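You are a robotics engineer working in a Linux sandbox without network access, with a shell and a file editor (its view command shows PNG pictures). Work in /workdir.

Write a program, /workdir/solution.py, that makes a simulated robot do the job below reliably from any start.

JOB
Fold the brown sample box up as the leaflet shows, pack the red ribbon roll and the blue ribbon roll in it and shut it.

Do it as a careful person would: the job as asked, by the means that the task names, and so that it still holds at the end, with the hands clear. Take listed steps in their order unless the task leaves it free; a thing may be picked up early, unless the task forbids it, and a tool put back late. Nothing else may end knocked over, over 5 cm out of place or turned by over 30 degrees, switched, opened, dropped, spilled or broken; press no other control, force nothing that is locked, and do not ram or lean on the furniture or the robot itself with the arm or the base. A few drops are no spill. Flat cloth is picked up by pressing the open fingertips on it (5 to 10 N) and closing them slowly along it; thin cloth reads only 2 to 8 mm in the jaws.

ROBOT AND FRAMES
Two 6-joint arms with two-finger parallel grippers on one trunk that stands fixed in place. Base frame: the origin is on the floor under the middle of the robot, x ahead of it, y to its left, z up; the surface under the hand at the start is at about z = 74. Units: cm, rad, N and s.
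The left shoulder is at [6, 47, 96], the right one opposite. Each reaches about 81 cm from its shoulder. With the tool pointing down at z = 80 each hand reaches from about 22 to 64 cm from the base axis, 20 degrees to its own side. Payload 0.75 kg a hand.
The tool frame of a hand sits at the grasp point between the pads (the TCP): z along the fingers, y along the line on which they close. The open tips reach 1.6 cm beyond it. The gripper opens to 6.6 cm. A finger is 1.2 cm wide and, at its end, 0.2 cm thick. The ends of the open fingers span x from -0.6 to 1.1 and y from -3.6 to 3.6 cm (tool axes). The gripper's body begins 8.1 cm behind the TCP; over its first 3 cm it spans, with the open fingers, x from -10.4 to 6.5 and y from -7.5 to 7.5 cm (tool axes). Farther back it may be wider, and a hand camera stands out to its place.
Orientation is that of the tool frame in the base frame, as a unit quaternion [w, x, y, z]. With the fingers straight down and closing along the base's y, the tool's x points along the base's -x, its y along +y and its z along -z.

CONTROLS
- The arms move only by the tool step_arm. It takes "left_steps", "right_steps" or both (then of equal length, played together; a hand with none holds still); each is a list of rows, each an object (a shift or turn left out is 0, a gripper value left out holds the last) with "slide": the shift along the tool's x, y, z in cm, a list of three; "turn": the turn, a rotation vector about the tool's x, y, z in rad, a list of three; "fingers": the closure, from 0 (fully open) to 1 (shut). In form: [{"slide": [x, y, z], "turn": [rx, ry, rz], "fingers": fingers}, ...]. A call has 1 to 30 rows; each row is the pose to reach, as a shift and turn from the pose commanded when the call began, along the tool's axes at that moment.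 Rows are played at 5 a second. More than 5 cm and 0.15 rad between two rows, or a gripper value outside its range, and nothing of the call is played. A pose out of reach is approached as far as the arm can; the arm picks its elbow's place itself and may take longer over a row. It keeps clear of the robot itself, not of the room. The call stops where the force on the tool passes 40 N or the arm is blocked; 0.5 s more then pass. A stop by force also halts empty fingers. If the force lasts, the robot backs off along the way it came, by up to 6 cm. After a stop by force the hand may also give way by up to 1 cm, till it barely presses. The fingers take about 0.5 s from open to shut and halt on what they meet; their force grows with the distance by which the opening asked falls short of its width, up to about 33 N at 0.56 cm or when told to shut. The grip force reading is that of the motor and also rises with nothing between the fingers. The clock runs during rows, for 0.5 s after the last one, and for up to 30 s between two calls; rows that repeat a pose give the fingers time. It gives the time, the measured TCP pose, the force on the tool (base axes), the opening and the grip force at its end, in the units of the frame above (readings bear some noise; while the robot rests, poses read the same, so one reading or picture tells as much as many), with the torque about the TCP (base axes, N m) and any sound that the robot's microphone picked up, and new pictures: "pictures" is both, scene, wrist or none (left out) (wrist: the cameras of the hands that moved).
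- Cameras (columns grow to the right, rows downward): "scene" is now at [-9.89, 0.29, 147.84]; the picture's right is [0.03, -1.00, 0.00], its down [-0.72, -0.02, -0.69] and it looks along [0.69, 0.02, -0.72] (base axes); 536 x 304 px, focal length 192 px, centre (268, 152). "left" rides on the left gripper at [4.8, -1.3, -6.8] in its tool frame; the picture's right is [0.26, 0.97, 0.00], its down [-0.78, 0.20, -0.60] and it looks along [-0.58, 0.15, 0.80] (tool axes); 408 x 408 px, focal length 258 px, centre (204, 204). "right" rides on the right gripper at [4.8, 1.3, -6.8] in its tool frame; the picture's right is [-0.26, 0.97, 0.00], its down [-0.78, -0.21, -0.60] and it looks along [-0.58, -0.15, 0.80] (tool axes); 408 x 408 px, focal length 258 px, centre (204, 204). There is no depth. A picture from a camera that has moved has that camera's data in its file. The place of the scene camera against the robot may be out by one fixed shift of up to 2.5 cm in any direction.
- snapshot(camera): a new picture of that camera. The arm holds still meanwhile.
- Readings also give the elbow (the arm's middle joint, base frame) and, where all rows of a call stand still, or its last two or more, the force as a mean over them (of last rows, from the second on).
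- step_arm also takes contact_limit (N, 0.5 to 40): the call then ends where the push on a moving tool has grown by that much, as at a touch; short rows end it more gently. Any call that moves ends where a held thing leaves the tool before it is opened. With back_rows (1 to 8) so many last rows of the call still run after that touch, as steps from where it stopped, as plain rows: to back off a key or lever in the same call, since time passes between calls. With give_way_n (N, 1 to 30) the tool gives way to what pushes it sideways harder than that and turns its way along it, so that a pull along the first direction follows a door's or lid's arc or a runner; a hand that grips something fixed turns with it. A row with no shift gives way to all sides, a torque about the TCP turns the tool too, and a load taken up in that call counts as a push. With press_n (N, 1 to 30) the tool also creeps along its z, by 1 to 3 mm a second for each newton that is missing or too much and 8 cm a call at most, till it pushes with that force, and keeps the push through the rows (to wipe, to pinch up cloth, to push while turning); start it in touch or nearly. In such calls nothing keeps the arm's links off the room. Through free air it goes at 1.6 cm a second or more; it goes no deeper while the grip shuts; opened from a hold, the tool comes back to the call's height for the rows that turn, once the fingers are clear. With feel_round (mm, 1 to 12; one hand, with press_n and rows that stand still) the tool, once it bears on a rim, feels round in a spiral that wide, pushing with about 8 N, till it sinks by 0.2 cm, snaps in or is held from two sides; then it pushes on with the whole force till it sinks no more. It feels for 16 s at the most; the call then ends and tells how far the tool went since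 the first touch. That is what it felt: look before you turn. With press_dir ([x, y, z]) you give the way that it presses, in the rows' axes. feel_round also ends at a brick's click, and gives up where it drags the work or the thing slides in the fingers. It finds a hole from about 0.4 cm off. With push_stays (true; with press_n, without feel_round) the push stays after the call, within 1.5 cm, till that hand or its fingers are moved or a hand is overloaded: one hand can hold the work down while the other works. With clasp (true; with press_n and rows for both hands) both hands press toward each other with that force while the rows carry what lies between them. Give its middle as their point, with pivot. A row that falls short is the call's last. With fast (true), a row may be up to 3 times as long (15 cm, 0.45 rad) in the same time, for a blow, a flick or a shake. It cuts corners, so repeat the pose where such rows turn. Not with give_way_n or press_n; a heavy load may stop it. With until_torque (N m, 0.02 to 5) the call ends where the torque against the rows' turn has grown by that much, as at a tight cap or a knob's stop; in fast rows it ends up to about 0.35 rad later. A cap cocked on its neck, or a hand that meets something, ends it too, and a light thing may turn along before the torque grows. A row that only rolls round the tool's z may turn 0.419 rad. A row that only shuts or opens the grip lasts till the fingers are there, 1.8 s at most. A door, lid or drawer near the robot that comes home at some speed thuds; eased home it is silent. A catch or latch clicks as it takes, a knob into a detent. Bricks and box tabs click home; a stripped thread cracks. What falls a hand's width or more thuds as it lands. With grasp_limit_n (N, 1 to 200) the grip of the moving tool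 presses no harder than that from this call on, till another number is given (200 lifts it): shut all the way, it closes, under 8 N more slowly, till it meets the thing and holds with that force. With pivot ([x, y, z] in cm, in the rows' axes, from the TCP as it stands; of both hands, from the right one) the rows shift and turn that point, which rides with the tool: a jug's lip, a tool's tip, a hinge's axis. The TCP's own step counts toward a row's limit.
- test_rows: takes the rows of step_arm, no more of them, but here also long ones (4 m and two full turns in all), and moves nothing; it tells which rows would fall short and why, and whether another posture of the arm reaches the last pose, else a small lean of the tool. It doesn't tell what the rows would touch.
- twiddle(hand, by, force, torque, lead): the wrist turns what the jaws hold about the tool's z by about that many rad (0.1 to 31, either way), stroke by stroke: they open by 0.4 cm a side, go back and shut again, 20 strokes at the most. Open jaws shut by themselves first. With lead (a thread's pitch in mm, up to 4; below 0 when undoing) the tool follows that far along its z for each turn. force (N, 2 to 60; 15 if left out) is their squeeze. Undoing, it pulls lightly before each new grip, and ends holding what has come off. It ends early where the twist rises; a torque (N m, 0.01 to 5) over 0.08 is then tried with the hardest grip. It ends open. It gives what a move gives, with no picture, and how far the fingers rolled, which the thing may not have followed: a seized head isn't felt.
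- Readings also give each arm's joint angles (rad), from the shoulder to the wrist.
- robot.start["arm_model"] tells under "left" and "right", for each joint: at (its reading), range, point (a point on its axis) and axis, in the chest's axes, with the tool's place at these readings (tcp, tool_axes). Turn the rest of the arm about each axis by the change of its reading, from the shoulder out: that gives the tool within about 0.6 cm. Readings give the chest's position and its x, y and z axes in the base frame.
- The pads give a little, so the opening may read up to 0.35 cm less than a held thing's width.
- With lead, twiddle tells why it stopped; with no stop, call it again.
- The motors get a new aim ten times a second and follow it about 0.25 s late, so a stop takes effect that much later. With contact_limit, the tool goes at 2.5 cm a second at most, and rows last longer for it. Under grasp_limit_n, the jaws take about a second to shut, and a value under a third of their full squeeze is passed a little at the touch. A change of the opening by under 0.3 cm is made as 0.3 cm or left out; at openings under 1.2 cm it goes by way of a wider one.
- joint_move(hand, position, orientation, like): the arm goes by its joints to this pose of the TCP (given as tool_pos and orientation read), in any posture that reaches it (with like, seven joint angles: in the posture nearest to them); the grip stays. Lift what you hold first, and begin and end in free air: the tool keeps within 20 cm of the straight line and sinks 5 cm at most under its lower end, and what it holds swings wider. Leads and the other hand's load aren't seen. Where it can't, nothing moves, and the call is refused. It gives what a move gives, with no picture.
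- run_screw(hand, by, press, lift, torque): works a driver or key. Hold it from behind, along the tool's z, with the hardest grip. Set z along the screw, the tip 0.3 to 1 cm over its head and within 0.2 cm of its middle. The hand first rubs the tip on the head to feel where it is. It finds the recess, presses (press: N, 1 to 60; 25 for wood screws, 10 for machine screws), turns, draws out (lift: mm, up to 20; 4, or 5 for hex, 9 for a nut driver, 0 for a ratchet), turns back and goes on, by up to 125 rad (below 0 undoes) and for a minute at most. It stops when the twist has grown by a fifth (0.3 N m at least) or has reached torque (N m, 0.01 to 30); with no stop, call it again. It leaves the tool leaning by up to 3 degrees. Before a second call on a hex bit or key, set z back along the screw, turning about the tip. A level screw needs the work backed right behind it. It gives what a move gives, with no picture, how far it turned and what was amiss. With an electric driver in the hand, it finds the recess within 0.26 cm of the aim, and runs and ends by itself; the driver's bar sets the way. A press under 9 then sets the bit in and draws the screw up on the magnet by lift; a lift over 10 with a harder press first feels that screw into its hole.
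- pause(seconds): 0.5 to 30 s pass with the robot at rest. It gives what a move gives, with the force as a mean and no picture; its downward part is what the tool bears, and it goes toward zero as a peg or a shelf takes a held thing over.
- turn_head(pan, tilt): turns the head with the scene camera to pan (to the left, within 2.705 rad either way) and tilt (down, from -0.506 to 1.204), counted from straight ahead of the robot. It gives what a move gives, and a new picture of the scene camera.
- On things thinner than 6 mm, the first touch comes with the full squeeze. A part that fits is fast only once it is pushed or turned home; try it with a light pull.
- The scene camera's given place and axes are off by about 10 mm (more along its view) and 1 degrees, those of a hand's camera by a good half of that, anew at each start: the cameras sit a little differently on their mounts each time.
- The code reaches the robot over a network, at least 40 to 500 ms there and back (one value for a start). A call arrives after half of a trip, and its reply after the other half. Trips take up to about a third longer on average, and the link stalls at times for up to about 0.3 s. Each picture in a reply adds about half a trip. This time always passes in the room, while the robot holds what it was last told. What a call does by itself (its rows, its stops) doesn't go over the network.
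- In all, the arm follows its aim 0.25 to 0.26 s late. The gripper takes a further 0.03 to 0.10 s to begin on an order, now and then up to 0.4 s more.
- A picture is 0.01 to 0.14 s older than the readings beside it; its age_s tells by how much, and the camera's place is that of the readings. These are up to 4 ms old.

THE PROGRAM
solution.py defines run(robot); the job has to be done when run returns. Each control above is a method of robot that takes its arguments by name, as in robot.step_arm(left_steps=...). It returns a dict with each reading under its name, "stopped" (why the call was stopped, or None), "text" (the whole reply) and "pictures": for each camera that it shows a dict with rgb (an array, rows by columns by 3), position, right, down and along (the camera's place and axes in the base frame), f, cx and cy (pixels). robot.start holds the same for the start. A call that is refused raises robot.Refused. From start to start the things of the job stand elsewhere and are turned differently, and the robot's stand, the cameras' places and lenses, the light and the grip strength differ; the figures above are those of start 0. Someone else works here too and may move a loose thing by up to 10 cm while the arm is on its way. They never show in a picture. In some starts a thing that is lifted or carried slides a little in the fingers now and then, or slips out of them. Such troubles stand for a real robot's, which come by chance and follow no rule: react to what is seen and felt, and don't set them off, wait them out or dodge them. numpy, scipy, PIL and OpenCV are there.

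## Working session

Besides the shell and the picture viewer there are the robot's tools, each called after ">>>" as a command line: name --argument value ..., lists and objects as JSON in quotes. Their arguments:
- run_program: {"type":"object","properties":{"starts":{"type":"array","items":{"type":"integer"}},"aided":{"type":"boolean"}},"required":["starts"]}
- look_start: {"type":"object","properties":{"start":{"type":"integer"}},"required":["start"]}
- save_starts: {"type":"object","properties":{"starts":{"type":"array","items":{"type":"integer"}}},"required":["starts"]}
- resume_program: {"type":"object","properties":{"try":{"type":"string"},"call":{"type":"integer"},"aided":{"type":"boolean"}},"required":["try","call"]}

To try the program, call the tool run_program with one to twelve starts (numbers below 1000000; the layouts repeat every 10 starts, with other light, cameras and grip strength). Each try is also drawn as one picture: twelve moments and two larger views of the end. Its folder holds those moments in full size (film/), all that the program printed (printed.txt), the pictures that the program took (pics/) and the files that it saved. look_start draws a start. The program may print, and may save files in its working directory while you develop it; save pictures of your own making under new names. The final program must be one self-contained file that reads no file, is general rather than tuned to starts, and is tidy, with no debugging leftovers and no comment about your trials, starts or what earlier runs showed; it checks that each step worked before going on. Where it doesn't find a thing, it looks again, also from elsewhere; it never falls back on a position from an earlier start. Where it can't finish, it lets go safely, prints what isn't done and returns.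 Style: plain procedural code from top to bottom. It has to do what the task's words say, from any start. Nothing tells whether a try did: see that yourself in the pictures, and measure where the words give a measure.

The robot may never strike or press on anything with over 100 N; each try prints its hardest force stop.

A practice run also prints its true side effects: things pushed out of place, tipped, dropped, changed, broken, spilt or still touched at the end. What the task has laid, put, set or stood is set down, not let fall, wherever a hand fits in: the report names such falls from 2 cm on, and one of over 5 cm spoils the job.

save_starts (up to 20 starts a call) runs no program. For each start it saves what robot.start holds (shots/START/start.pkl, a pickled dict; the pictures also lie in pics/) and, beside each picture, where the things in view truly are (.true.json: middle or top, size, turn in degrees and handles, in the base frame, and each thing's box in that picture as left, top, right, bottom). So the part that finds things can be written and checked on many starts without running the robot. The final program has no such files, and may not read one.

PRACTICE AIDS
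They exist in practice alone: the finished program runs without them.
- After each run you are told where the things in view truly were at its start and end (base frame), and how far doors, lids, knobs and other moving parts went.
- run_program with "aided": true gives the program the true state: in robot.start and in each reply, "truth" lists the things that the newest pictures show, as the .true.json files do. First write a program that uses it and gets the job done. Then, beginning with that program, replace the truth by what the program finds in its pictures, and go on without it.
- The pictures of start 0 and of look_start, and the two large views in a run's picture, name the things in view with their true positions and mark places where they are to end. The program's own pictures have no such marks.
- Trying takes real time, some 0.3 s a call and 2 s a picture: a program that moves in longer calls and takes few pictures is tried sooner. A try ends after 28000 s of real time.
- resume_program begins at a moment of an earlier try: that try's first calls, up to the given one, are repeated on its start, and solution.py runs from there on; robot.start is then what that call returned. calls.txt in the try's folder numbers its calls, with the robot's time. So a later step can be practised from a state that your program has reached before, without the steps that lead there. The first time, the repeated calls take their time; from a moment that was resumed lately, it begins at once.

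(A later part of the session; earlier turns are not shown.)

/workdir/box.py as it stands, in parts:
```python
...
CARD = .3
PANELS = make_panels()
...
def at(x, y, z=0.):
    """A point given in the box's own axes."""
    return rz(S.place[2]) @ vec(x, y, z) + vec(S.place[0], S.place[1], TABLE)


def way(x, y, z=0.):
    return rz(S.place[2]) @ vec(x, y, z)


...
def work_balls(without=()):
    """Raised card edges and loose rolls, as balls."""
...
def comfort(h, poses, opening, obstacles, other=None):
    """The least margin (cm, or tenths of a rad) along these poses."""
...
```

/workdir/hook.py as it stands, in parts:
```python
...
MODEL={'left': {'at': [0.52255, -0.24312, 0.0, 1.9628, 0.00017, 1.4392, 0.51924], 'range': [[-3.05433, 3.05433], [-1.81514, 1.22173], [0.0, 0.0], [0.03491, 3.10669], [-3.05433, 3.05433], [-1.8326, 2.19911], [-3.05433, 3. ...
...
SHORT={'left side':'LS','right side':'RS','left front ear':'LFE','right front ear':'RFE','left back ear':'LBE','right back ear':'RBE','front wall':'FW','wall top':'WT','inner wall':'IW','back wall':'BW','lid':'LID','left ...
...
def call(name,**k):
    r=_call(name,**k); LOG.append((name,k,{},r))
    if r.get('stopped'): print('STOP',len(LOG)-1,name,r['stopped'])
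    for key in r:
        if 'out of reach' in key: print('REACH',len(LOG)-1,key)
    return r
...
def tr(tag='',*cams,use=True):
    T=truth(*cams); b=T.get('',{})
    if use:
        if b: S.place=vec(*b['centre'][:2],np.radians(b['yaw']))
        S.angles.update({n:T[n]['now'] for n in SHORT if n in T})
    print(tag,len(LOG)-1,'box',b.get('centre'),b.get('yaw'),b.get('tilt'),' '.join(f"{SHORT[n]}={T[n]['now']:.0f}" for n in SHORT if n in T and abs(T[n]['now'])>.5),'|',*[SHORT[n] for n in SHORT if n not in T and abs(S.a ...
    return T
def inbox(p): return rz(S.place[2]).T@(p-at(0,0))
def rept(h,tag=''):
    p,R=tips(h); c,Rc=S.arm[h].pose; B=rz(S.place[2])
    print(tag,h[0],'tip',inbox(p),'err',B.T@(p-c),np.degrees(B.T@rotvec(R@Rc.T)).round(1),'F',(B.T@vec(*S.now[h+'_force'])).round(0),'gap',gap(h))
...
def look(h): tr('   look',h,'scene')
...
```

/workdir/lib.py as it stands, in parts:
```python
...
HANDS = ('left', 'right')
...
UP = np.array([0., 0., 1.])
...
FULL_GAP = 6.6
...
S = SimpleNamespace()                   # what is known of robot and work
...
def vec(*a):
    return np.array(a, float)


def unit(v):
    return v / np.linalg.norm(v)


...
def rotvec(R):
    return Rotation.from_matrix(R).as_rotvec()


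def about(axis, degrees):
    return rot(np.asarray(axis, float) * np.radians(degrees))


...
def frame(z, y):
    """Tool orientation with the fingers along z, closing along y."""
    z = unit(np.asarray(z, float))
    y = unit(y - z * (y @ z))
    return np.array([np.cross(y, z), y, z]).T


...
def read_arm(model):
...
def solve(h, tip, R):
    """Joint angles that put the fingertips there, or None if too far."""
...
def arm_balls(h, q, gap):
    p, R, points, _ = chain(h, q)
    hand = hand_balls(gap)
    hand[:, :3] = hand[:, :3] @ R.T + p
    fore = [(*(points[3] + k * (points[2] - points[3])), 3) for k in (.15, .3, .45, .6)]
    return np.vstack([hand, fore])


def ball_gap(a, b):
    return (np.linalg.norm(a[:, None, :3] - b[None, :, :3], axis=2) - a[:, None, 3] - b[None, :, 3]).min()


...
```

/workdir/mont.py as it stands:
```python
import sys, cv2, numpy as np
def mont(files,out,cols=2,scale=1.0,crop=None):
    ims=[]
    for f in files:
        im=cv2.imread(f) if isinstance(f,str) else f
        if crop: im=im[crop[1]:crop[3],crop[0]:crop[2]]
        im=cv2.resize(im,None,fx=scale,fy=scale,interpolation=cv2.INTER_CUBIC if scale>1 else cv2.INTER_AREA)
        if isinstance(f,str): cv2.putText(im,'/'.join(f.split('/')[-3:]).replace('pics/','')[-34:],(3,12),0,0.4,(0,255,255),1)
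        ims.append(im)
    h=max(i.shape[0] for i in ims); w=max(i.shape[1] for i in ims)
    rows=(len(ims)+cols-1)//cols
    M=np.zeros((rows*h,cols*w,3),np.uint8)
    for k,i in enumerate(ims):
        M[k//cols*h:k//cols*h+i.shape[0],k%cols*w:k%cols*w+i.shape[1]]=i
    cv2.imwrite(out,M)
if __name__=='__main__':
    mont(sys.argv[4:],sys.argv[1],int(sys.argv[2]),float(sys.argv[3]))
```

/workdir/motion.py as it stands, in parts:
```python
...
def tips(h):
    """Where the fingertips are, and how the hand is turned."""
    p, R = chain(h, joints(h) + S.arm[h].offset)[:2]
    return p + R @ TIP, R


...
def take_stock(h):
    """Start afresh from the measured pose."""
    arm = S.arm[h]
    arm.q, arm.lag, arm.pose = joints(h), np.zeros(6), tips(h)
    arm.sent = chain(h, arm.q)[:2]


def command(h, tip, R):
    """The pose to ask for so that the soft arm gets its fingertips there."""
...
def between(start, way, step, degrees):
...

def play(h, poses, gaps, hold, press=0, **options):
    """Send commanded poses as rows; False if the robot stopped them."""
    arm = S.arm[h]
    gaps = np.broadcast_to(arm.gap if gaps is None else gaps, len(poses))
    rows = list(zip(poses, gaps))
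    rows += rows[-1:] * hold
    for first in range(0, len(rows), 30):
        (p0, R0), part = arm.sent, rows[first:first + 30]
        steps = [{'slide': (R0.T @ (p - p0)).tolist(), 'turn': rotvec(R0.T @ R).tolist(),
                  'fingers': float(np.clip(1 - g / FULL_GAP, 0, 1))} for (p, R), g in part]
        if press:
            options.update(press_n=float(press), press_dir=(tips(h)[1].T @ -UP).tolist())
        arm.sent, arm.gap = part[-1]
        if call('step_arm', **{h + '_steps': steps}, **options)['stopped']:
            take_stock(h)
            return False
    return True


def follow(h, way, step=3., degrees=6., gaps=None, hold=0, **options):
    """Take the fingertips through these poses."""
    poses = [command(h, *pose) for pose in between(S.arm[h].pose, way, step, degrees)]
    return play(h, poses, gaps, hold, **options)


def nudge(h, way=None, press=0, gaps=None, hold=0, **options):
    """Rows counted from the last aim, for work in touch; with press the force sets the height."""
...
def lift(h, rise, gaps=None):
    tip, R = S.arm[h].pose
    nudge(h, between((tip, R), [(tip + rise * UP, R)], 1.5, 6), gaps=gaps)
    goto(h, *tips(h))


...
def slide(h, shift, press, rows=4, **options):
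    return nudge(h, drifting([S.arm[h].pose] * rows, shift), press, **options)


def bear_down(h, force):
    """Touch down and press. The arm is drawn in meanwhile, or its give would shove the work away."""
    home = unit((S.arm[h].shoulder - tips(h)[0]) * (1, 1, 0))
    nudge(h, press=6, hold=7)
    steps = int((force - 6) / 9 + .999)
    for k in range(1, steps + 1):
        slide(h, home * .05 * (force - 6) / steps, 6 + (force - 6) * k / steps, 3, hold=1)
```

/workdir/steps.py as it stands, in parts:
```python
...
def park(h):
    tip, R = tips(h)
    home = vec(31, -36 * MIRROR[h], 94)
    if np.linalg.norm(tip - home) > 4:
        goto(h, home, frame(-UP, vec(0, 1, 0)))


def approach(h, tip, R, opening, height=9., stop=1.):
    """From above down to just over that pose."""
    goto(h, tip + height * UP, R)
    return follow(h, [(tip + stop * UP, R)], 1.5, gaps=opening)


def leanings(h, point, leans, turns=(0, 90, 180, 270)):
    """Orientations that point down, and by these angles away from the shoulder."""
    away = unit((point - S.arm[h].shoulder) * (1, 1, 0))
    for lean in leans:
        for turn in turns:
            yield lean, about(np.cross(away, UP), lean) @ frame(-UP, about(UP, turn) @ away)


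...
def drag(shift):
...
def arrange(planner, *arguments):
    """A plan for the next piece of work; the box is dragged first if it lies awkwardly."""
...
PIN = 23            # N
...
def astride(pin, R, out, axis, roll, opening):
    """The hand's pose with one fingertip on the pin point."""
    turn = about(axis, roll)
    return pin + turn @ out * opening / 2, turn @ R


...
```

```bash
cd /workdir && cat steps.py hook.py x4.py mk.sh
```

```text
# ---------------------------------------------------------------- placing the work within reach

EASY = 1.           # a plan with this margin needs no better place


def park(h):
    tip, R = tips(h)
    home = vec(31, -36 * MIRROR[h], 94)
    if np.linalg.norm(tip - home) > 4:
        goto(h, home, frame(-UP, vec(0, 1, 0)))


def approach(h, tip, R, opening, height=9., stop=1.):
    """From above down to just over that pose."""
    goto(h, tip + height * UP, R)
    return follow(h, [(tip + stop * UP, R)], 1.5, gaps=opening)


def leanings(h, point, leans, turns=(0, 90, 180, 270)):
    """Orientations that point down, and by these angles away from the shoulder."""
    away = unit((point - S.arm[h].shoulder) * (1, 1, 0))
    for lean in leans:
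        for turn in turns:
            yield lean, about(np.cross(away, UP), lean) @ frame(-UP, about(UP, turn) @ away)


def haul(h, shift, press):
    """Drag the pinned card along."""
    goal = tips(h)[0] + shift
    for _ in range(4):
        left = (goal - tips(h)[0]) * (1, 1, 0)
        far = np.linalg.norm(left)
        if far < .8:
            break
        slide(h, left * (1 + .5 / far), press, int(far / .9) + 2, hold=1)


def drag(shift):
    obstacles, choices = work_balls(), []
    for h in HANDS:
        for point in (at(0, 0, CARD), at(0, -3, CARD), at(0, 3, CARD), at(0, 20, CARD)):
            if point @ way(0, 1) < at(0, 8) @ way(0, 1) or S.angles['back wall'] + S.angles['lid'] < 5:
                for lean, R in leanings(h, point, (0, 15, 30)):
                    score = min(comfort(h, [(point, R)], 0, obstacles), 1.5,
                                comfort(h, [(point + shift, R)], 0, obstacles + (*shift, 0)))
                    choices.append((score - lean / 60 - np.linalg.norm(point - at(0, 0)) / 60, h, point, R))
    score, h, point, R = max(choices, key=lambda c: c[0])
    print('drag', shift, h, '%.1f' % score)
    park(OTHER[h])
    approach(h, point, R, 0)
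    bear_down(h, 8)
    before = tips(h)[0]
    haul(h, shift, 8)
    S.place[:2] += (tips(h)[0] - before)[:2]
    lift(h, 9)
    return h


def arrange(planner, *arguments):
    """A plan for the next piece of work; the box is dragged first if it lies awkwardly."""
    plan = planner(*arguments)
    if plan.score >= EASY:
        return plan
    place, best, shift = S.place.copy(), plan.score + .25, None
    grid = [vec(x, y, 0) for x in np.arange(-15, 16, 2.5) for y in np.arange(-15, 16, 2.5)]
    for step in sorted(grid, key=np.linalg.norm)[1:]:
        cost = np.linalg.norm(step) / 40
        if 1.5 - cost <= best:
            break
        if has_room(place, step):
            S.place = place + step
            score = planner(*arguments).score - cost
            if score > best:
                best, shift = score, step
    S.place = place
    if shift is not None:
        look(drag(shift))
        plan = planner(*arguments)
    return plan


def best_of(choices):
    return max(choices, key=lambda c: c.score)


# ---------------------------------------------------------------- raising a panel with one hand
# One fingertip pins the card inside the crease, the other takes the panel's edge, and the hand
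# rolls about the first. Card springs back by a good third, so it takes several strokes.

PIN = 23            # N
ROLL = 36           # degrees


def rest_angle(bent):
    return max(0., .64 * (bent - 10))


def astride(pin, R, out, axis, roll, opening):
    """The hand's pose with one fingertip on the pin point."""
    turn = about(axis, roll)
    return pin + turn @ out * opening / 2, turn @ R


def plan_stroke(name):
    crease, out, axis = crease_of(name)
    width, angle = PANELS[name].width, S.angles[name]
    if name == 'inner wall':
        crease, out, axis = crease_of('wall top')
        width, angle = width + .6, angle + S.angles['wall top']
    flat = angle < 4
    reach = width * np.cos(np.radians(angle)) + CARD / 2 * np.sin(np.radians(angle))
    room = .55 if flat else .7
    inside = min(FULL_GAP - room - reach, 1.5 if flat else width + .7)
    span = min(FULL_GAP, inside + max(reach, .5) + room)
    obstacles, choices = work_balls([name]), []
    for h in HANDS:
        for lean in range(-30, 31, 10):
            for along in (0,) if name == 'inner wall' else (-2, 0, 2):
                for flip in (1, -1):
                    R = about(out, lean) @ frame(-UP, flip * out)
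                    pin = crease + along * axis - inside * out + CARD / 2 * UP
                    poses = (astride(pin - drift * out, R, out, axis, roll, g) for roll, g, drift in
                             ((-5, span, -.5), (0, span, 1.5), (ROLL / 2, span - 1, 2), (ROLL + 2, 3, 3), (ROLL, 3, 0)))
                    score = min(comfort(h, poses, 4, obstacles), 1.5) - (lean / 40) ** 2 - abs(along) / 20
                    choices.append(SimpleNamespace(score=score, h=h, R=R, pin=pin, info=(lean, along, flip)))
    plan = best_of(choices)
    vars(plan).update(out=out, axis=axis, width=width, flat=flat, inside=inside, span=span)
    return plan


def stroke(name, furthest):
    plan = arrange(plan_stroke, name)
    h, R, out, axis, span, inside, flat = plan.h, plan.R, plan.out, plan.axis, plan.span, plan.inside, plan.flat
    arm = S.arm[h]
    print('stroke', name, '%.1f' % plan.score, h, plan.info, 'a %.1f' % inside)

    def finger(side, pose=None):
        tip, turned = pose or arm.pose
        return tip + side * turned @ R.T @ out * gap(h) / 2

    def rolled(pose):
        return np.degrees(np.arcsin((pose[1] @ R.T @ out)[2] / np.cross(axis, out)[2]))

    def moment():
        return S.now[h + '_moment'] @ axis

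    def trace(path, press, hold=0):
        """Keep the pinning fingertip still through these rolls and openings."""
        point, lead = finger(-1), rolled(arm.pose) - rolled(tips(h))
        poses = [astride(point, R, out, axis, roll + lead, g) for roll, g in path]
        return nudge(h, poses, press, [g for _, g in path], hold)

    park(OTHER[h])
    approach(h, *astride(plan.pin, R, out, axis, -5 if flat else 1, span), span)
    bear_down(h, PIN)
    if flat:
        first = moment()
        for _ in range(10):
            nudge(h, swing(h, finger(1), axis, .6, 1), PIN, hold=1)
            if moment() < first - .04 * PIN:
                break
    landed = finger(-1, tips(h))
    slide(h, -(.4 if flat else 1.4) * out, PIN, gaps=.62 * inside, hold=3, grasp_limit_n=13)
    start = finger(-1, tips(h))
    for _ in range(7):
        slide(h, -.8 * out, PIN, 3, hold=1)
        if (start - finger(-1, tips(h))) @ out > .3:
            break
    for _ in range(5):
        step = min(13, ROLL - rolled(tips(h)))
        if step < 2 or flat and gap(h) < plan.width - 1.5:
            break
        nudge(h, drifting(swing(h, finger(-1), axis, step, 1.5 if flat else 2.5), -.045 * step * out), PIN)
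    back = []
    if furthest > 140 and inside > plan.width:
        radius = inside * np.sin(np.radians(ROLL))
        for angle in np.radians(np.linspace(90 + ROLL, furthest, 9)[1:]):
            across = inside + radius * np.cos(angle) + CARD / 2 * np.sin(angle)
            rise = radius * np.sin(angle) - CARD / 2 * np.cos(angle) - CARD / 2
            back.insert(0, (np.degrees(np.arctan2(rise, across)), np.hypot(rise, across)))
        trace(back[::-1], PIN + 3, 20)
        back = back[1::2]
    else:
        nudge(h, press=PIN, hold=10)
    print('   t%.0f g%.2f' % (rolled(tips(h)), gap(h)))
    slide(h, 1.5 * out, 7, hold=1)
    trace(back + list(np.linspace(back[-1] if back else (rolled(tips(h)), gap(h)), (3, span), 17)[1:]), 7)
    haul(h, out * ((landed - finger(-1, tips(h))) @ out), 7)
    lift(h, 9)
    return h


# ---------------------------------------------------------------- the ears

def plan_ear(name):
    """One fingertip pins the floor in the corner; the other goes round it and takes the ear along."""
    side, end = (1 if 'right' in name else -1), (1 if 'back' in name else -1)
    corner, u, v = at(7.6 * side, 7.85 * end, CARD), way(-side, 0), way(0, end)
    angle = S.angles[name]
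    outward = 5 * np.cos(np.radians(S.angles[PANELS[name].parent]))

    def behind(degrees, radius, off):
        s, c = np.sin(np.radians(degrees)), np.cos(np.radians(degrees))
        return corner + (radius * s - off * c) * u + (radius * c + off * s) * v

    first = behind(angle, 2.8, 1.6 + outward * np.cos(np.radians(angle)))
    across = (corner + 1.7 * u - first) @ u
    pin = corner + 1.7 * u + max((first - corner) @ v - np.sqrt(6.55 ** 2 - across ** 2), -4.5) * v
    furthest = np.degrees(np.arctan2(1.7, (pin - corner) @ v)) - 14
    path = [first] + [behind(a, 3.2, .4) for a in np.linspace(angle, furthest, 8)]
    obstacles, choices = work_balls(), []
    for h in HANDS:
        for flip in (1, -1):
            poses, gaps = [], []
            for point in path:
                out = unit(point - pin)
                gaps.append(min(FULL_GAP, np.linalg.norm(point - pin)))
                poses.append(astride(pin, frame(-UP, flip * out), out, np.cross(out, UP), 5, gaps[-1]))
            score = min(comfort(h, poses[::2], 5, obstacles), 1.5)
            choices.append(SimpleNamespace(score=score, h=h, poses=poses, gaps=gaps, furthest=furthest))
    return best_of(choices)


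def fold_ear(name):
    plan = arrange(plan_ear, name)
    h = plan.h
    print('ear', name, '%.1f' % plan.score, h, '%.0f' % plan.furthest, np.array(plan.gaps))
    park(OTHER[h])
    approach(h, *plan.poses[0], plan.gaps[0], 10)
    bear_down(h, 18)
    shift = S.arm[h].pose[0] - plan.poses[0][0]
    poses, gaps = [], []
    for k in range(1, len(plan.poses)):
        part = between(plan.poses[k - 1], [plan.poses[k]], .3, 6)
        poses += [(tip + shift, R) for tip, R in part]
        gaps += list(np.linspace(plan.gaps[k - 1], plan.gaps[k], len(part) + 1)[1:])
    nudge(h, poses, 18, gaps, 15, grasp_limit_n=12)
    print('    ', gap(h), truth(h).get(name, {}).get('now'))
    back = max(k for k, g in enumerate(gaps) if g > min(5, max(gaps)) - .1)
    nudge(h, poses[back:][::-1], 8, gaps[back:][::-1])
    lift(h, 9)
    return h


# ================================================================ dev hook
import pickle
np.set_printoptions(precision=2, suppress=True, linewidth=170)
MODEL={'left': {'at': [0.52255, -0.24312, 0.0, 1.9628, 0.00017, 1.4392, 0.51924], 'range': [[-3.05433, 3.05433], [-1.81514, 1.22173], [0.0, 0.0], [0.03491, 3.10669], [-3.05433, 3.05433], [-1.8326, 2.19911], [-3.05433, 3.05433]], 'point': [[6.0, 47.0, -4.8], [6.0, 47.0, 0.0], [6.0, 47.0, 0.0], [4.75, 47.72, 30.55], [21.89, 37.85, 27.59], [30.46, 32.91, 26.1], [30.3, 33.0, 15.63]], 'axis': [[0.0, 0.0, -1.0], [0.4992, 0.8665, 0.0], [0.0, 0.0, 0.0], [0.4992, 0.8665, 0.0], [-0.8569, 0.4936, 0.1483], [0.4991, 0.8665, -0.0002], [0.015, -0.0084, 0.9999]], 'slides': [False, False, False, False, False, False, False], 'tcp': [30.17, 33.08, 6.13], 'tool_axes': [[-0.9999, 0.0025, 0.0142], [0.0026, 1.0, 0.0084], [-0.0142, 0.0084, -0.9999]]}, 'right': {'at': [-0.36739, 0.10577, 0.0, 1.87797, -0.00052, 1.18525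, -0.36477], 'range': [[-3.05433, 3.05433], [-1.81514, 1.22173], [0.0, 0.0], [0.03491, 3.10669], [-3.05433, 3.05433], [-1.8326, 2.19911], [-3.05433, 3.05433]], 'point': [[6.0, -47.0, -4.81], [6.0, -47.0, 0.0], [6.0, -47.0, 0.0], [14.48, -50.26, 29.2], [31.58, -56.84, 21.18], [40.13, -60.13, 17.16], [39.86, -60.04, 6.69]], 'axis': [[0.0, 0.0, 1.0], [0.3591, 0.9333, 0.0], [0.0, 0.0, 0.0], [0.3591, 0.9333, 0.0], [0.8548, -0.329, -0.4013], [0.3589, 0.9334, -0.0005], [-0.0258, 0.0094, -0.9996]], 'slides': [False, False, False, False, False, False, False], 'tcp': [39.62, -59.95, -2.8], 'tool_axes': [[-0.9997, 0.0031, 0.025], [0.0033, 1.0, 0.0093], [-0.025, 0.0094, -0.9996]]}}
LOG=[]
SHORT={'left side':'LS','right side':'RS','left front ear':'LFE','right front ear':'RFE','left back ear':'LBE','right back ear':'RBE','front wall':'FW','wall top':'WT','inner wall':'IW','back wall':'BW','lid':'LID','left lid wing':'LW','right lid wing':'RW','lid flap':'FL'}
_call=call
def call(name,**k):
    r=_call(name,**k); LOG.append((name,k,{},r))
    if r.get('stopped'): print('STOP',len(LOG)-1,name,r['stopped'])
    for key in r:
        if 'out of reach' in key: print('REACH',len(LOG)-1,key)
    return r
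def truth(*cams):
    return {t['name'].replace('brown sample box','').strip():t for cam in cams or ['scene'] for t in call('snapshot',camera=cam).get('truth',[])}
def tr(tag='',*cams,use=True):
    T=truth(*cams); b=T.get('',{})
    if use:
        if b: S.place=vec(*b['centre'][:2],np.radians(b['yaw']))
        S.angles.update({n:T[n]['now'] for n in SHORT if n in T})
    print(tag,len(LOG)-1,'box',b.get('centre'),b.get('yaw'),b.get('tilt'),' '.join(f"{SHORT[n]}={T[n]['now']:.0f}" for n in SHORT if n in T and abs(T[n]['now'])>.5),'|',*[SHORT[n] for n in SHORT if n not in T and abs(S.angles[n])>.5])
    return T
def inbox(p): return rz(S.place[2]).T@(p-at(0,0))
def rept(h,tag=''):
    p,R=tips(h); c,Rc=S.arm[h].pose; B=rz(S.place[2])
    print(tag,h[0],'tip',inbox(p),'err',B.T@(p-c),np.degrees(B.T@rotvec(R@Rc.T)).round(1),'F',(B.T@vec(*S.now[h+'_force'])).round(0),'gap',gap(h))
def begin(robot):
    S.robot,S.now=robot,robot.start; LOG.append(('start',{},{},robot.start))
    S.now.setdefault('chest position',[0,0,96])
    S.arm={h:read_arm(robot.start.get('arm_model',MODEL)[h]) for h in HANDS}
    S.arm['left'].offset=np.radians([0.09,0.5,-1.1,-0.65,2.07,0.04]); S.arm['right'].offset=np.radians([1.,-0.64,0.74,-1.52,-1.13,0.02])
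    S.angles={n:0. for n in PANELS if n!='floor'}; S.rolls={}
    for h in HANDS:
        take_stock(h); S.arm[h].gap=gap(h)
def run(robot):
    begin(robot)
    try: test()
    finally: pickle.dump(LOG,open('log.pkl','wb'))
def look(h): tr('   look',h,'scene')
def has_room(place,step):
    p=place+step
    return 32<p[0]<48 and -22<p[1]<8
def test():
    S.angles.update({'left side':75,'right side':78})
    S.rolls={1:vec(35.3,30),2:vec(47.2,32.2)}
    tr('start')
    for name in ('left front ear','right front ear','left back ear','right back ear'):
        for k in range(2):
            look(fold_ear(name))
            if S.angles[name]>72: break
    for k in range(3):
        look(stroke('inner wall',135))
#!/bin/sh
cat lib.py motion.py box.py steps.py hook.py $1 > solution.py && python -c "import ast;ast.parse(open('solution.py').read())"
```

```bash
cd /workdir && ls runs/033_start1 runs/033_start1/film v start0/pics | head -80; cat vw.py; cat an.py
```

```text
runs/033_start1:
calls.txt
film
film.png
log.pkl
pics
printed.txt
solution.py

runs/033_start1/film:
00_12s.png
01_50s.png
02_87s.png
03_125s.png
04_179s.png
05_251s.png
06_346s.png
07_423s.png
08_494s.png
09_562s.png
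10_611s.png
11_649s.png

start0/pics:
000_left.json
000_left.png
000_right.json
000_right.png
000_scene.json
000_scene.png

v:
a.png
m.png
m2.png
import sys,glob,cv2,numpy as np
from mont import mont
# vw.py run cols scale crop(x0,y0,x1,y1 or -) ids...
d=[x for x in sorted(glob.glob('/workdir/runs/*')) if x.split('/')[-1].startswith('%03d'%int(sys.argv[1]))][0]
cols=int(sys.argv[2]); sc=float(sys.argv[3]); crop=None if sys.argv[4]=='-' else [int(v) for v in sys.argv[4].split(',')]
fs=sorted(glob.glob(d+'/pics/*.png'),key=lambda f:int(f.split('/')[-1].split('_')[0]))
if len(sys.argv)==5: print([f.split('/')[-1][:-4] for f in fs]); sys.exit()
ims=[]
for i in sys.argv[5:]:
    for f in fs:
        if int(f.split('/')[-1].split('_')[0])==int(i):
            im=cv2.imread(f)
            if crop: im=im[crop[1]:crop[3],crop[0]:crop[2]]
            im=cv2.resize(im,None,fx=sc,fy=sc,interpolation=cv2.INTER_CUBIC); cv2.putText(im,i,(3,14),0,.5,(0,255,255),1); ims.append(im)
mont(ims,'v/a.png',cols,1)
exec(open('/workdir/dev.py').read())
import glob,json,sys
from mont import mont
def run_dir(n=None):
    ds=sorted(glob.glob('/workdir/runs/*'))
    return ds[-1] if n is None else [d for d in ds if d.split('/')[-1].startswith('%03d'%n)][0]
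def load(n=None): return pickle.load(open(run_dir(n)+'/log.pkl','rb'))
def pics(L):
    out=[];last=None
    for i,(n,k,c,r) in enumerate(L):
        if 't' in r: last=r
        for cam,p in r.get('pictures',{}).items(): out.append((i,cam,p,last,r.get('truth')))
    return out
def camRT(p): return np.array([p['right'],p['down'],p['along']]).T,np.array(p['position'])
def proj(p,X,R=None,T=None):
    if R is None: R,T=camRT(p)
    c=(X-T)@R
    return np.stack([p['cx']+p['f']*c[...,0]/c[...,2],p['cy']+p['f']*c[...,1]/c[...,2]],-1)
def rect(p,c,yaw,R=None,T=None,s=15,xr=(-15,15),yr=(-21,35),z=74.28):
    y,x=np.meshgrid(np.arange(yr[0],yr[1],1/s),np.arange(xr[0],xr[1],1/s))
    X=np.stack([x,y,0*x],-1)@Rz(yaw).T+A(c[0],c[1],z)
    uv=proj(p,X,R,T).astype(np.float32)
    return cv2.remap(p['rgb'][...,::-1],uv[...,0]-.5,uv[...,1]-.5,cv2.INTER_CUBIC)
```

View /workdir/start0/pics/000_scene.png

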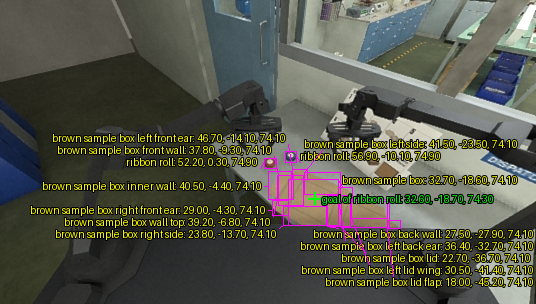

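View /workdir/runs/033_start1/film.png

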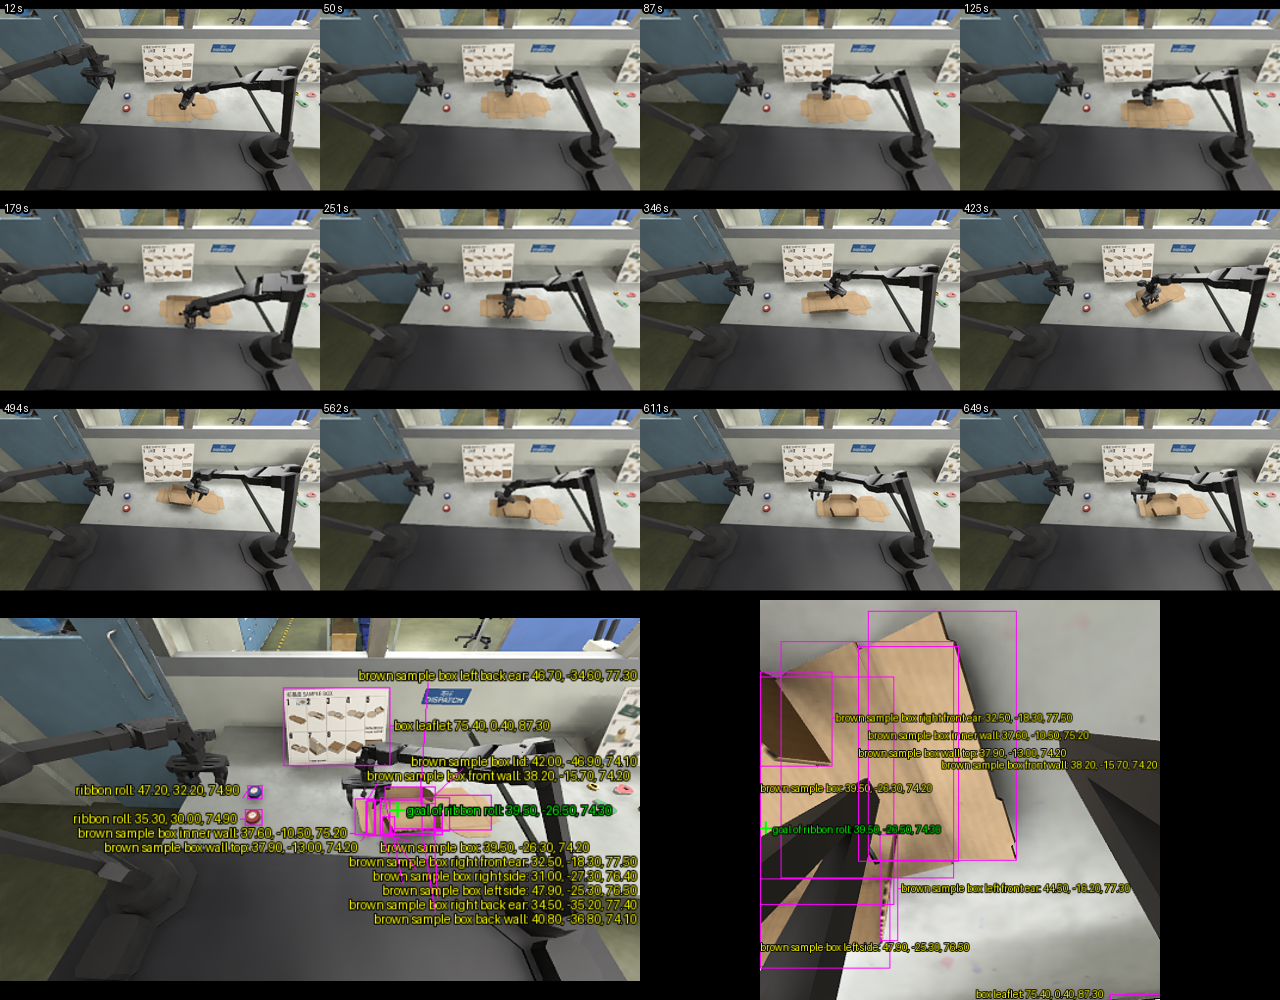

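```bash
cd /workdir && cat runs/033_start1/printed.txt; tail -3 runs/033_start1/calls.txt; cat shots/1/pics/000_scene.true.json | head -60
```

```text
start 1 box [41.3, -11.4, 74.1] -174.0 0 LS=75 RS=78 LFE=-1 RFE=-1 LBE=-1 RBE=-1 |
drag [ 0.  -2.5  0. ] right 1.5
   look 12 box [42.0, -14.4, 74.1] -173.0 0 LS=75 RS=78 LFE=-1 RFE=-1 RBE=-1 | LBE
ear left front ear 1.2 right 124 [6.55 5.53 5.2  4.76 4.2  3.54 2.81 2.03 1.25]
     1.27 104.6
   look 25 box [45.8, -16.3, 74.1] -146.0 0 LS=72 RS=77 LFE=59 RFE=-1 LBE=-1 RBE=-1 |
ear left front ear 1.2 right 137 [6.55 5.11 4.66 4.18 3.65 3.09 2.5  1.89 1.26]
     1.23 123.3
   look 38 box [45.7, -16.7, 74.1] -145.0 0 LS=70 RS=77 LFE=71 RFE=-1 LBE=-1 | RBE
ear right front ear 1.2 right 126 [6.55 5.67 5.35 4.89 4.32 3.64 2.88 2.05 1.21]
     1.2 127.3
   look 51 box [45.2, -17.6, 74.1] -149.0 0 LS=70 RS=72 LFE=71 RFE=73 LBE=-1 WT=1 | RBE
ear left back ear 1.3 right 116 [6.55 5.09 4.77 4.35 3.84 3.27 2.65 2.01 1.41]
STOP 57 step_arm stopped in row 25 (right hand): the held thing left the tool; the commanded pose is now the measured one
     1.4 90.1
   look 63 box [49.3, -12.1, 74.1] 166.0 0 LS=72 RS=72 LFE=70 RFE=72 LBE=48 RBE=-1 WT=1 |
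ear left back ear 1.3 right 132 [6.55 5.04 4.61 4.13 3.6  3.04 2.44 1.81 1.16]
STOP 69 step_arm stopped in row 21 (right hand): the held thing left the tool; the commanded pose is now the measured one
     1.15 117.9
   look 75 box [49.8, -11.8, 74.1] 161.0 0 LS=71 RS=72 LFE=70 LBE=62 RBE=-1 WT=1 | RFE
ear right back ear 1.3 right 119 [6.55 5.27 4.94 4.51 3.99 3.38 2.71 2.01 1.34]
     1.6 123.9
   look 88 box [48.2, -10.4, 74.1] 172.0 0 LS=71 RS=68 LFE=70 LBE=62 RBE=72 | RFE
ear right back ear 1.3 right 141 [6.55 5.12 4.67 4.19 3.68 3.15 2.6  2.05 1.51]
     1.43 143.4
   look 100 box [47.7, -10.4, 74.1] 173.0 0 LS=71 RS=68 LFE=70 LBE=62 RBE=82 | RFE
drag [-10. -10.   0.] right 1.5
   look 110 box [37.8, -20.2, 74.2] 177.0 0 LS=71 RS=68 LFE=70 RFE=72 LBE=62 RBE=81 |
stroke inner wall 1.1 right (10, 0, 1) a 0.7
   t25 g0.20
   look 130 box [37.8, -20.9, 74.2] 178.0 0 LS=71 RS=68 LFE=68 RFE=71 LBE=62 RBE=81 WT=1 IW=-1 |
stroke inner wall 1.1 right (10, 0, 1) a 0.7
STOP 146 step_arm stopped in row 11 (right hand): the force on the tool passed its limit at 40 N (the readings are from after the stop); the commanded pose is now the measured one
   t36 g5.78
   look 154 box [38.7, -25.5, 74.2] -178.0 0 LS=71 RS=68 LFE=57 RFE=71 LBE=62 RBE=81 FW=-1 WT=-1 IW=14 |
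stroke inner wall 1.4 right (10, 0, 1) a 0.6
   t36 g5.10
   look 175 box [39.5, -26.3, 74.2] -173.0 0 LS=71 RS=68 LFE=57 RFE=71 LBE=61 RBE=81 WT=-1 IW=27 |
361 648.1 s joint_move
362 648.3 s snapshot
363 648.6 s snapshot
{"time_s": 0.0, "things": [{"name": "brown sample box", "centre": [45.9, 3.9, 74.1], "size": [15.3, 16.3, 0.3], "yaw": -178.0, "tilt": 0, "foot_top_z": [74.0, 74.3], "box": [254, 139, 290, 164]}, {"name": "ribbon roll", "centre": [35.3, 30.0, 74.9], "size": [5.6, 5.6, 1.9], "yaw": -91.0, "tilt": 0, "foot_top_z": [74.0, 75.9], "box": [205, 160, 219, 173]}, {"name": "brown sample box inside", "top": [45.9, 3.8, 74.3], "size": [12.6, 12.6], "yaw": -178.0}, {"name": "ribbon roll", "centre": [47.2, 32.2, 74.9], "size": [5.6, 5.6, 1.9], "yaw": -73.0, "tilt": 0, "foot_top_z": [74.0, 75.9], "box": [207, 140, 219, 151]}, {"name": "brown sample box right front ear", "centre": [35.4, 14.3, 74.1], "handles": [[35.7, 16.5, 74.1]], "moves": "turns", "axis": [1.0, 0.04, 0.0], "pivot": [35.4, 11.3, 74.1], "now": -0.0, "shut_open": [90.0, 0.0], "box": [240, 165, 254, 173]}, {"name": "brown sample box inner wall", "centre": [45.3, 20.1, 74.1], "handles": [[45.2, 21.7, 74.1]], "moves": "turns", "axis": [1.0, 0.04, 0.0], "pivot": [45.4, 17.7, 74.1], "now": 0.0, "shut_open": [90.0, 0.0], "box": [231, 139, 244, 164]}, {"name": "brown sample box wall top", "centre": [45.4, 17.3, 74.1], "moves": "turns", "axis": [1.0, 0.04, 0.0], "pivot": [45.4, 17.0, 74.1], "now": -0.0, "shut_open": [90.0, 0.0], "box": [241, 139, 246, 164]}, {"name": "brown sample box front wall", "centre": [45.5, 14.6, 74.1], "moves": "turns", "axis": [1.0, 0.04, 0.0], "pivot": [45.6, 12.1, 74.1], "now": -0.0, "shut_open": [90.0, 0.0], "box": [243, 138, 256, 165]}, {"name": "brown sample box lid flap", "centre":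 [47.2, -26.4, 74.1], "handles": [[47.3, -27.7, 74.1]], "moves": "turns", "axis": [-1.0, -0.04, 0.0], "pivot": [47.1, -24.4, 74.1], "now": 0.0, "shut_open": [90.0, 0.0], "box": [330, 140, 344, 163]}, {"name": "brown sample box right side", "centre": [35.8, 3.5, 74.1], "moves": "turns", "axis": [-0.04, 1.0, 0.0], "pivot": [38.3, 3.6, 74.1], "now": -0.0, "shut_open": [90.0, 0.0], "box": [254, 164, 291, 174]}, {"name": "brown sample box left front ear", "centre": [55.6, 15.1, 74.1], "handles": [[54.5, 17.3, 74.1]], "moves": "turns", "axis": [1.0, 0.04, 0.0], "pivot": [55.8, 12.2, 74.1], "now": -0.0, "shut_open": [90.0, 0.0], "box": [244, 132, 257, 139]}, {"name": "loom cam", "centre": [45.8, -99.5, 74.6], "size": [7.0, 4.6, 1.2], "yaw": 25.0, "tilt": 0, "foot_top_z": [74.0, 75.2], "box": [496, 151, 517, 165]}]}
```

```bash
cd /workdir
python - <<'E'
import re
s=open('motion.py').read()
old=s[s.index('def play('):s.index('def follow(')]
new='''def play(h, poses, gaps, hold, press=0, **options):
    """Send commanded poses as rows; False if a force stopped them."""
    arm = S.arm[h]
    gaps = np.broadcast_to(arm.gap if gaps is None else gaps, len(poses))
    rows = list(zip(poses, gaps))
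    rows += rows[-1:] * hold
    while rows:
        (p0, R0), part = arm.sent, rows[:30]
        steps = [{'slide': (R0.T @ (p - p0)).tolist(), 'turn': rotvec(R0.T @ R).tolist(),
                  'fingers': float(np.clip(1 - g / FULL_GAP, 0, 1))} for (p, R), g in part]
        if press:
            options.update(press_n=float(press), press_dir=(tips(h)[1].T @ -UP).tolist())
        stopped = call('step_arm', **{h + '_steps': steps}, **options)['stopped'] or ''
        row = re.search(r'row (\\d+)', stopped)
        done = min(max(int(row[1]), 1), len(part)) if row else len(part)
        arm.sent, arm.gap = part[done - 1]
        rows = rows[done:]
        if stopped and 'left the tool' not in stopped:
            take_stock(h)
            return False
    return True


'''
open('motion.py','w').write(s.replace(old,new))
s=open('lib.py').read()
open('lib.py','w').write('import re\n'+s)
E
cat > front.py <<'E'


# ---------------------------------------------------------------- holding the blank down

def holds(points, obstacles, hands=HANDS):
    """Ways to pin the card with shut fingers, the best first."""
    choices = []
    for h in hands:
        for point in points:
            for lean, R in leanings(h, point, (0, 15, 30, 40)):
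                score = min(comfort(h, [(point, R), (point + 6 * UP, R)], 0, obstacles), 1.5) - lean / 100
                if score > 0:
                    choices.append(SimpleNamespace(score=score, h=h, point=point, R=R, lean=lean,
                                                   balls=arm_balls(h, solve(h, point, R), 0)))
    return sorted(choices, key=lambda c: -c.score)


def pair(works, pins):
    """The best match of a working hand's path and a hold for the other hand."""
    best = SimpleNamespace(score=-9.)
    for work in sorted(works, key=lambda c: -c.score):
        if work.score <= max(best.score, 0):
            break
        balls = np.vstack([arm_balls(work.h, solve(work.h, *pose), 5) for pose in work.poses[::2]])
        for pin in pins:
            if pin.h != work.h and min(pin.score, work.score) > best.score:
                score = min(pin.score, work.score, ball_gap(balls, pin.balls) - 1.5)
                if score > best.score:
                    best = SimpleNamespace(score=score, work=work, pin=pin)
    return best


def hold_down(pin):
    approach(pin.h, pin.point, pin.R, 0)
    bear_down(pin.h, PIN)
    nudge(pin.h, press=PIN, hold=2, push_stays=True)


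def let_up(h):
    home = unit((S.arm[h].shoulder - tips(h)[0]) * (1, 1, 0))
    slide(h, -.05 * (PIN - 6) * home, 6, 3, hold=1)
    lift(h, 9)


# ---------------------------------------------------------------- the front wall

def on_inner_wall(wall, roll, r):
    """The point (y, z) on the inner wall's outer face, r from its crease."""
    point = vec(-8.15, CARD / 2)
    for length, angle in ((4.95, wall), (.65, wall + roll / 2), (r, wall + roll), (CARD / 2, wall + roll - 90)):
        point = point + length * vec(-np.cos(np.radians(angle)), np.sin(np.radians(angle)))
    return point


def plan_front():
    """One finger pushes the inner wall up, over and down; the other comes down outside the front wall."""
    wall, roll = S.angles['front wall'], S.angles['wall top'] + S.angles['inner wall']
    edge = on_inner_wall(wall, roll, 4.75)
    path = [(edge + (-2, -1.3), -30, 0), (edge + (-.3, -1.3), -30, 0)]
    path = [((y, max(z, .7)), lean, g) for (y, z), lean, g in path]
    for a, b, lean, g in ((3, 55, -30, 0), (20, 65, -30, 0), (45, 75, -30, 0), (70, 90, -25, 6.5), (88, 100, -15, 6),
                          (90, 120, -12, 4), (90, 140, -8, 3.1), (90, 160, -4, 2.1), (90, 180, 0, 1)):
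        if a + b > wall + roll + 15:
            path.append((on_inner_wall(a, b, 3.2), lean, g))
    obstacles, works = work_balls(['front wall', 'wall top', 'inner wall']), []
    inward, axis = way(0, 1), way(-1, 0)
    for h in HANDS:
        for tilt in range(-30, 31, 10):
            for flip in (1, -1):
                R = about(inward, tilt) @ frame(-UP, flip * inward)
                poses = [astride(at(0, *point), R, -inward, axis, lean, g) for point, lean, g in path]
                score = min(comfort(h, poses, 5, obstacles), 1.5) - (tilt / 50) ** 2
                works.append(SimpleNamespace(score=score, h=h, poses=poses, gaps=[g for _, _, g in path], info=(tilt, flip)))
    return pair(works, holds([at(0, y, CARD) for y in (10.5, 16, 20)], obstacles))


def sweep(h, poses, gaps, step=.6, **options):
    way_, openings, last = [], [], (S.arm[h].pose, S.arm[h].gap)
    for pose, g in zip(poses, gaps):
        part = between(last[0], [pose], step, 4)
        way_ += [command(h, *p) for p in part]
        openings += list(np.linspace(last[1], g, len(part) + 1)[1:])
        last = pose, g
    return play(h, way_, openings, 0, **options)


def fold_front():
    plan = arrange(plan_front)
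    work, pin = plan.work, plan.pin
    h = work.h
    print('front %.1f' % plan.score, h, work.info, pin.lean, inbox(pin.point))
    park(h)
    hold_down(pin)
    tr('held', pin.h, 'scene')
    approach(h, *work.poses[0], 0, stop=0)
    for k in range(1, len(work.poses)):
        sweep(h, work.poses[k:k + 1], work.gaps[k:k + 1], grasp_limit_n=200)
        rept(h)
        tr('  ', h, 'scene', use=False)
    nudge(h, gaps=0, hold=4)
    print(S.now['text'][-300:])
    tr('squeezed', h, 'scene', use=False)
    nudge(h, gaps=3, hold=2)
    lift(h, 9)
    let_up(pin.h)
    return h
E
cat > mk.sh <<'E'
#!/bin/sh
cat lib.py motion.py box.py steps.py front.py hook.py $1 > solution.py && python -c "import ast;ast.parse(open('solution.py').read())"
E
cat > x5.py <<'E'
def test():
    S.angles.update({'left side':71,'right side':68,'left front ear':57,'right front ear':71,'left back ear':61,'right back ear':81})
    S.rolls={1:vec(35.3,30),2:vec(47.2,32.2)}
    tr('start','right','scene')
    look(drag(vec(0,20,0)))
    look(fold_front())
E
./mk.sh x5.py
cat > off.py <<'E'
# offline planner checks
import sys,pickle
exec(open('solution.py').read().split('def test():')[0])
def setup(place,angles={},rolls={}):
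    S.now={'chest position':[0,0,96]}
    S.arm={h:read_arm(MODEL[h]) for h in HANDS}
    S.angles={n:0. for n in PANELS if n!='floor'}; S.rolls=rolls
    L={v:k for k,v in SHORT.items()}
    S.angles.update({L[k]:v for k,v in angles.items()}); S.place=vec(place[0],place[1],np.radians(place[2]))
E
cat > o1.py <<'E'
from off import *
import time
for place in [(39.5,-6,-173),(42,0,180),(42,0,150),(32.7,-18.6,151),(41.6,-20,130),(40,-12,140),(45,-8,140),(42,0,-150)]:
    setup(place,dict(LS=71,RS=68,LFE=57,RFE=71,LBE=61,RBE=81,IW=27))
    t=time.time();p=plan_front()
    print(place,'%.2f'%p.score,*( (p.work.h,p.work.info,p.pin.lean,inbox(p.pin.point)) if p.score>-9 else ()),'%.2fs'%(time.time()-t))
E
python o1.py
```

```text
(39.5, -6, -173) 1.50 left (0, -1) 0 [-0.  10.5  0.3] 0.05s
(42, 0, 180) 1.50 left (0, -1) 0 [-0.  10.5  0.3] 0.05s
(42, 0, 150) 1.50 left (0, -1) 0 [ 0.  16.   0.3] 0.04s
(32.7, -18.6, 151) 0.08 left (30, -1) 0 [-0.  10.5  0.3] 0.03s
(41.6, -20, 130) -9.00 0.02s
(40, -12, 140) 0.61 left (20, -1) 0 [ 0.  10.5  0.3] 0.03s
(45, -8, 140) 0.08 left (30, -1) 0 [ 0.  10.5  0.3] 0.03s
(42, 0, -150) 1.46 left (-10, -1) 0 [-0.  10.5  0.3] 0.04s
```

>>> resume_program --try "033_start1" --call 363 --aided true

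```text
start 1: the program ran to its end; ended at 718 s after 63 calls; force stops 1, the hardest at 40 N; side effects: none; picture: runs/034_start1/film.png
truly, at the start (base frame, cm): brown sample box middle [45.9, 3.9, 74.1], turned -178.0 degrees; ribbon roll middle [35.3, 30.0, 74.9], turned -91.0 degrees; brown sample box inside top [45.9, 3.8, 74.3], turned -178.0 degrees; ribbon roll middle [47.2, 32.2, 74.9], turned -73.0 degrees; brown sample box right front ear middle [35.4, 14.3, 74.1], turned to -0.0 degrees (shut 90.0, open 0.0); brown sample box inner wall middle [45.3, 20.1, 74.1], turned to 0.0 degrees (shut 90.0, open 0.0); brown sample box wall top middle [45.4, 17.3, 74.1], turned to -0.0 degrees (shut 90.0, open 0.0); brown sample box front wall middle [45.5, 14.6, 74.1], turned to -0.0 degrees (shut 90.0, open 0.0); brown sample box lid flap middle [47.2, -26.4, 74.1], turned to 0.0 degrees (shut 90.0, open 0.0); brown sample box right side middle [35.8, 3.5, 74.1], turned to -0.0 degrees (shut 90.0, open 0.0); brown sample box left front ear middle [55.6, 15.1, 74.1], turned to -0.0 degrees (shut 90.0, open 0.0); loom cam middle [45.8, -99.5, 74.6], turned 25.0 degrees
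truly, at the end (base frame, cm): brown sample box middle [39.9, -8.6, 74.2], turned -173.0 degrees; ribbon roll middle [35.3, 30.0, 74.9], turned -91.0 degrees; brown sample box inside top [39.9, -8.7, 74.3], turned -173.0 degrees; ribbon roll middle [47.2, 32.2, 74.9], turned -73.0 degrees; brown sample box right back ear middle [34.9, -17.5, 77.4], turned to 80.9 degrees (shut 90.0, open 0.0); brown sample box left back ear middle [47.2, -16.9, 77.3], turned to 61.3 degrees (shut 90.0, open 0.0); brown sample box back wall middle [41.2, -19.1, 74.1], turned to 0.2 degrees (shut 90.0, open 0.0); brown sample box right front ear middle [32.8, -0.7, 77.5], turned to 71.2 degrees (shut 90.0, open 0.0); brown sample box left front ear middle [44.7, 1.5, 77.3], turned to 57.7 degrees (shut 90.0, open 0.0); brown sample box front wall middle [38.5, 2.0, 74.2], turned to -0.6 degrees (shut 90.0, open 0.0); brown sample box inner wall middle [37.9, 7.0, 75.6], turned to 38.9 degrees (shut 90.0, open 0.0); brown sample box wall top middle [38.1, 4.7, 74.2], turned to -0.9 degrees (shut 90.0, open 0.0); brown sample box lid middle [42.5, -29.1, 74.1], turned to 0.0 degrees (shut 90.0, open 0.0); brown sample box left side middle [48.3, -7.5, 76.5], turned to 70.8 degrees (shut 90.0, open 0.0); brown sample box right side middle [31.4, -9.7, 76.5], turned to 67.9 degrees (shut 90.0, open 0.0); brown sample box right lid wing middle [33.6, -30.6, 74.2], turned to 0.2 degrees (shut 90.0, open 0.0)
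truly, parts that move: brown sample box right front ear turns from 90 (shut) to 0 (open) degrees: -0 at the start, -1.2 to 127.3 on the way, 71.2 at the end; brown sample box inner wall turns from 90 (shut) to 0 (open) degrees: 0 at the start, -0.6 to 62.2 on the way, 38.9 at the end; brown sample box wall top turns from 90 (shut) to 0 (open) degrees: -0 at the start, -4.9 to 13.7 on the way, -0.9 at the end; brown sample box front wall turns from 90 (shut) to 0 (open) degrees: -0 at the start, -3 to 11.7 on the way, -0.6 at the end; brown sample box lid flap turns from 90 (shut) to 0 (open) degrees: 0 at the start, 0 to 0.1 on the way, 0 at the end; brown sample box right side turns from 90 (shut) to 0 (open) degrees: -0 at the start, -0 to 77.8 on the way, 67.9 at the end; brown sample box left front ear turns from 90 (shut) to 0 (open) degrees: -0 at the start, -1 to 123.3 on the way, 57.7 at the end; brown sample box right back ear turns from 90 (shut) to 0 (open) degrees: -1.2 at the start, -1.2 to 143.4 on the way, 80.9 at the end
 -8.5, 74.1] -172.0 0 LS=71 RS=68 LFE=58 RFE=71 LBE=61 RBE=81 | WT IW
 l tip [  0.05 -18.35   0.9 ] err [-0.06 -0.07 -0.05] [-0.4 -0.2  0.1] F [ 4. -5.  4.] gap 0.0
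   25 box [39.8, -8.5, 74.1] -172.0 0 LS=71 RS=68 LFE=58 RFE=71 LBE=61 RBE=81 WT=-1 IW=27 |
 l tip [ -0.03 -15.74   3.44] err [-0.15 -0.35  0.06] [-0.4 -0.   0. ] F [ 1. -6. -2.] gap 0.0
   28 box [39.9, -8.6, 74.1] -173.0 0 LS=71 RS=68 LFE=58 RFE=71 LBE=61 RBE=81 WT=9 IW=55 |
 l tip [ -0.06 -14.04   5.24] err [-0.17 -0.5  -0.29] [-0.7 -0.1 -0.1] F [ 0. -5. -4.] gap 0.0
   31 box [39.9, -8.6, 74.2] -173.0 1 LS=71 RS=68 LFE=58 RFE=71 LBE=61 RBE=81 FW=12 WT=11 IW=62 BW=1 |
 l tip [  0.19 -10.27   7.04] err [ 0.07 -0.09 -0.1 ] [-0.5  0.2 -0.2] F [ 5. -7.  2.] gap 0.0
   34 box [39.9, -8.5, 74.2] -173.0 0 LS=71 RS=68 LFE=58 RFE=71 LBE=61 RBE=81 FW=-1 WT=-1 IW=39 |
 l tip [ 0.16 -9.51  5.21] err [ 0.05 -0.04 -0.05] [-0.2 -0.2 -0.3] F [ 4. -8.  2.] gap 6.47
   37 box [39.9, -8.5, 74.2] -173.0 0 LS=71 RS=68 LFE=58 RFE=71 LBE=61 RBE=81 FW=-1 WT=-1 IW=39 |
 l tip [ 0.05 -7.46  4.52] err [-0.07 -0.    0.07] [-0.3 -0.  -0.2] F [ 5. -9.  2.] gap 6.08
   40 box [39.9, -8.5, 74.2] -173.0 0 LS=71 RS=68 LFE=58 RFE=71 LBE=61 RBE=81 FW=-1 WT=-1 IW=39 |
 l tip [-0.1  -6.68  3.65] err [-0.22 -0.07  0.12] [-0.1  0.1  0.4] F [  5. -10.   2.] gap 4.03
   43 box [39.9, -8.5, 74.2] -173.0 0 LS=71 RS=68 LFE=58 RFE=71 LBE=61 RBE=81 FW=-1 WT=-1 IW=39 |
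 l tip [ 0.04 -6.96  2.88] err [-0.08 -0.14  0.13] [-0.1 -0.1  0. ] F [  6. -11.   0.] gap 3.12
   46 box [39.9, -8.5, 74.2] -173.0 0 LS=71 RS=68 LFE=58 RFE=71 LBE=61 RBE=81 FW=-1 WT=-1 IW=39 |
 l tip [ 0.   -7.32  2.25] err [-0.11 -0.08  0.07] [-0.1  0.2  0.2] F [  6. -13.   3.] gap 2.08
   49 box [39.9, -8.5, 74.2] -173.0 0 LS=71 RS=68 LFE=58 RFE=71 LBE=61 RBE=81 FW=-1 WT=-1 IW=39 |
 l tip [ 0.04 -7.8   1.97] err [-0.07 -0.04  0.07] [-0.   0.3  0.2] F [  7. -13.   2.] gap 0.95
   52 box [39.9, -8.5, 74.2] -173.0 0 LS=71 RS=68 LFE=58 RFE=71 LBE=61 RBE=81 FW=-1 WT=-1 IW=39 |
033, 0.803, 1.555]
right_elbow: [24.19, -33.39, 116.48]
left joints allow a turn about the tool's z of: [4.014, -1.92]
chest position: [-0.02, 0.02, 95.98]
chest axes: [[1.0, 0.0, 0.0004], [0.0, 1.0, -0.0001], [-0.0004, 0.0001, 1.0]]
head pan, tilt: [0.03, 0.915]
stops so far: 2, the hardest at 40 N
squeezed 55 box [39.9, -8.5, 74.2] -173.0 0 LS=71 RS=68 LFE=58 RFE=71 LBE=61 RBE=81 FW=-1 WT=-1 IW=39 |
   look 63 box [39.9, -8.6, 74.2] -173.0 0 LS=71 RS=68 LFE=58 RFE=71 LBE=61 RBE=81 FW=-1 WT=-1 IW=39 |
```

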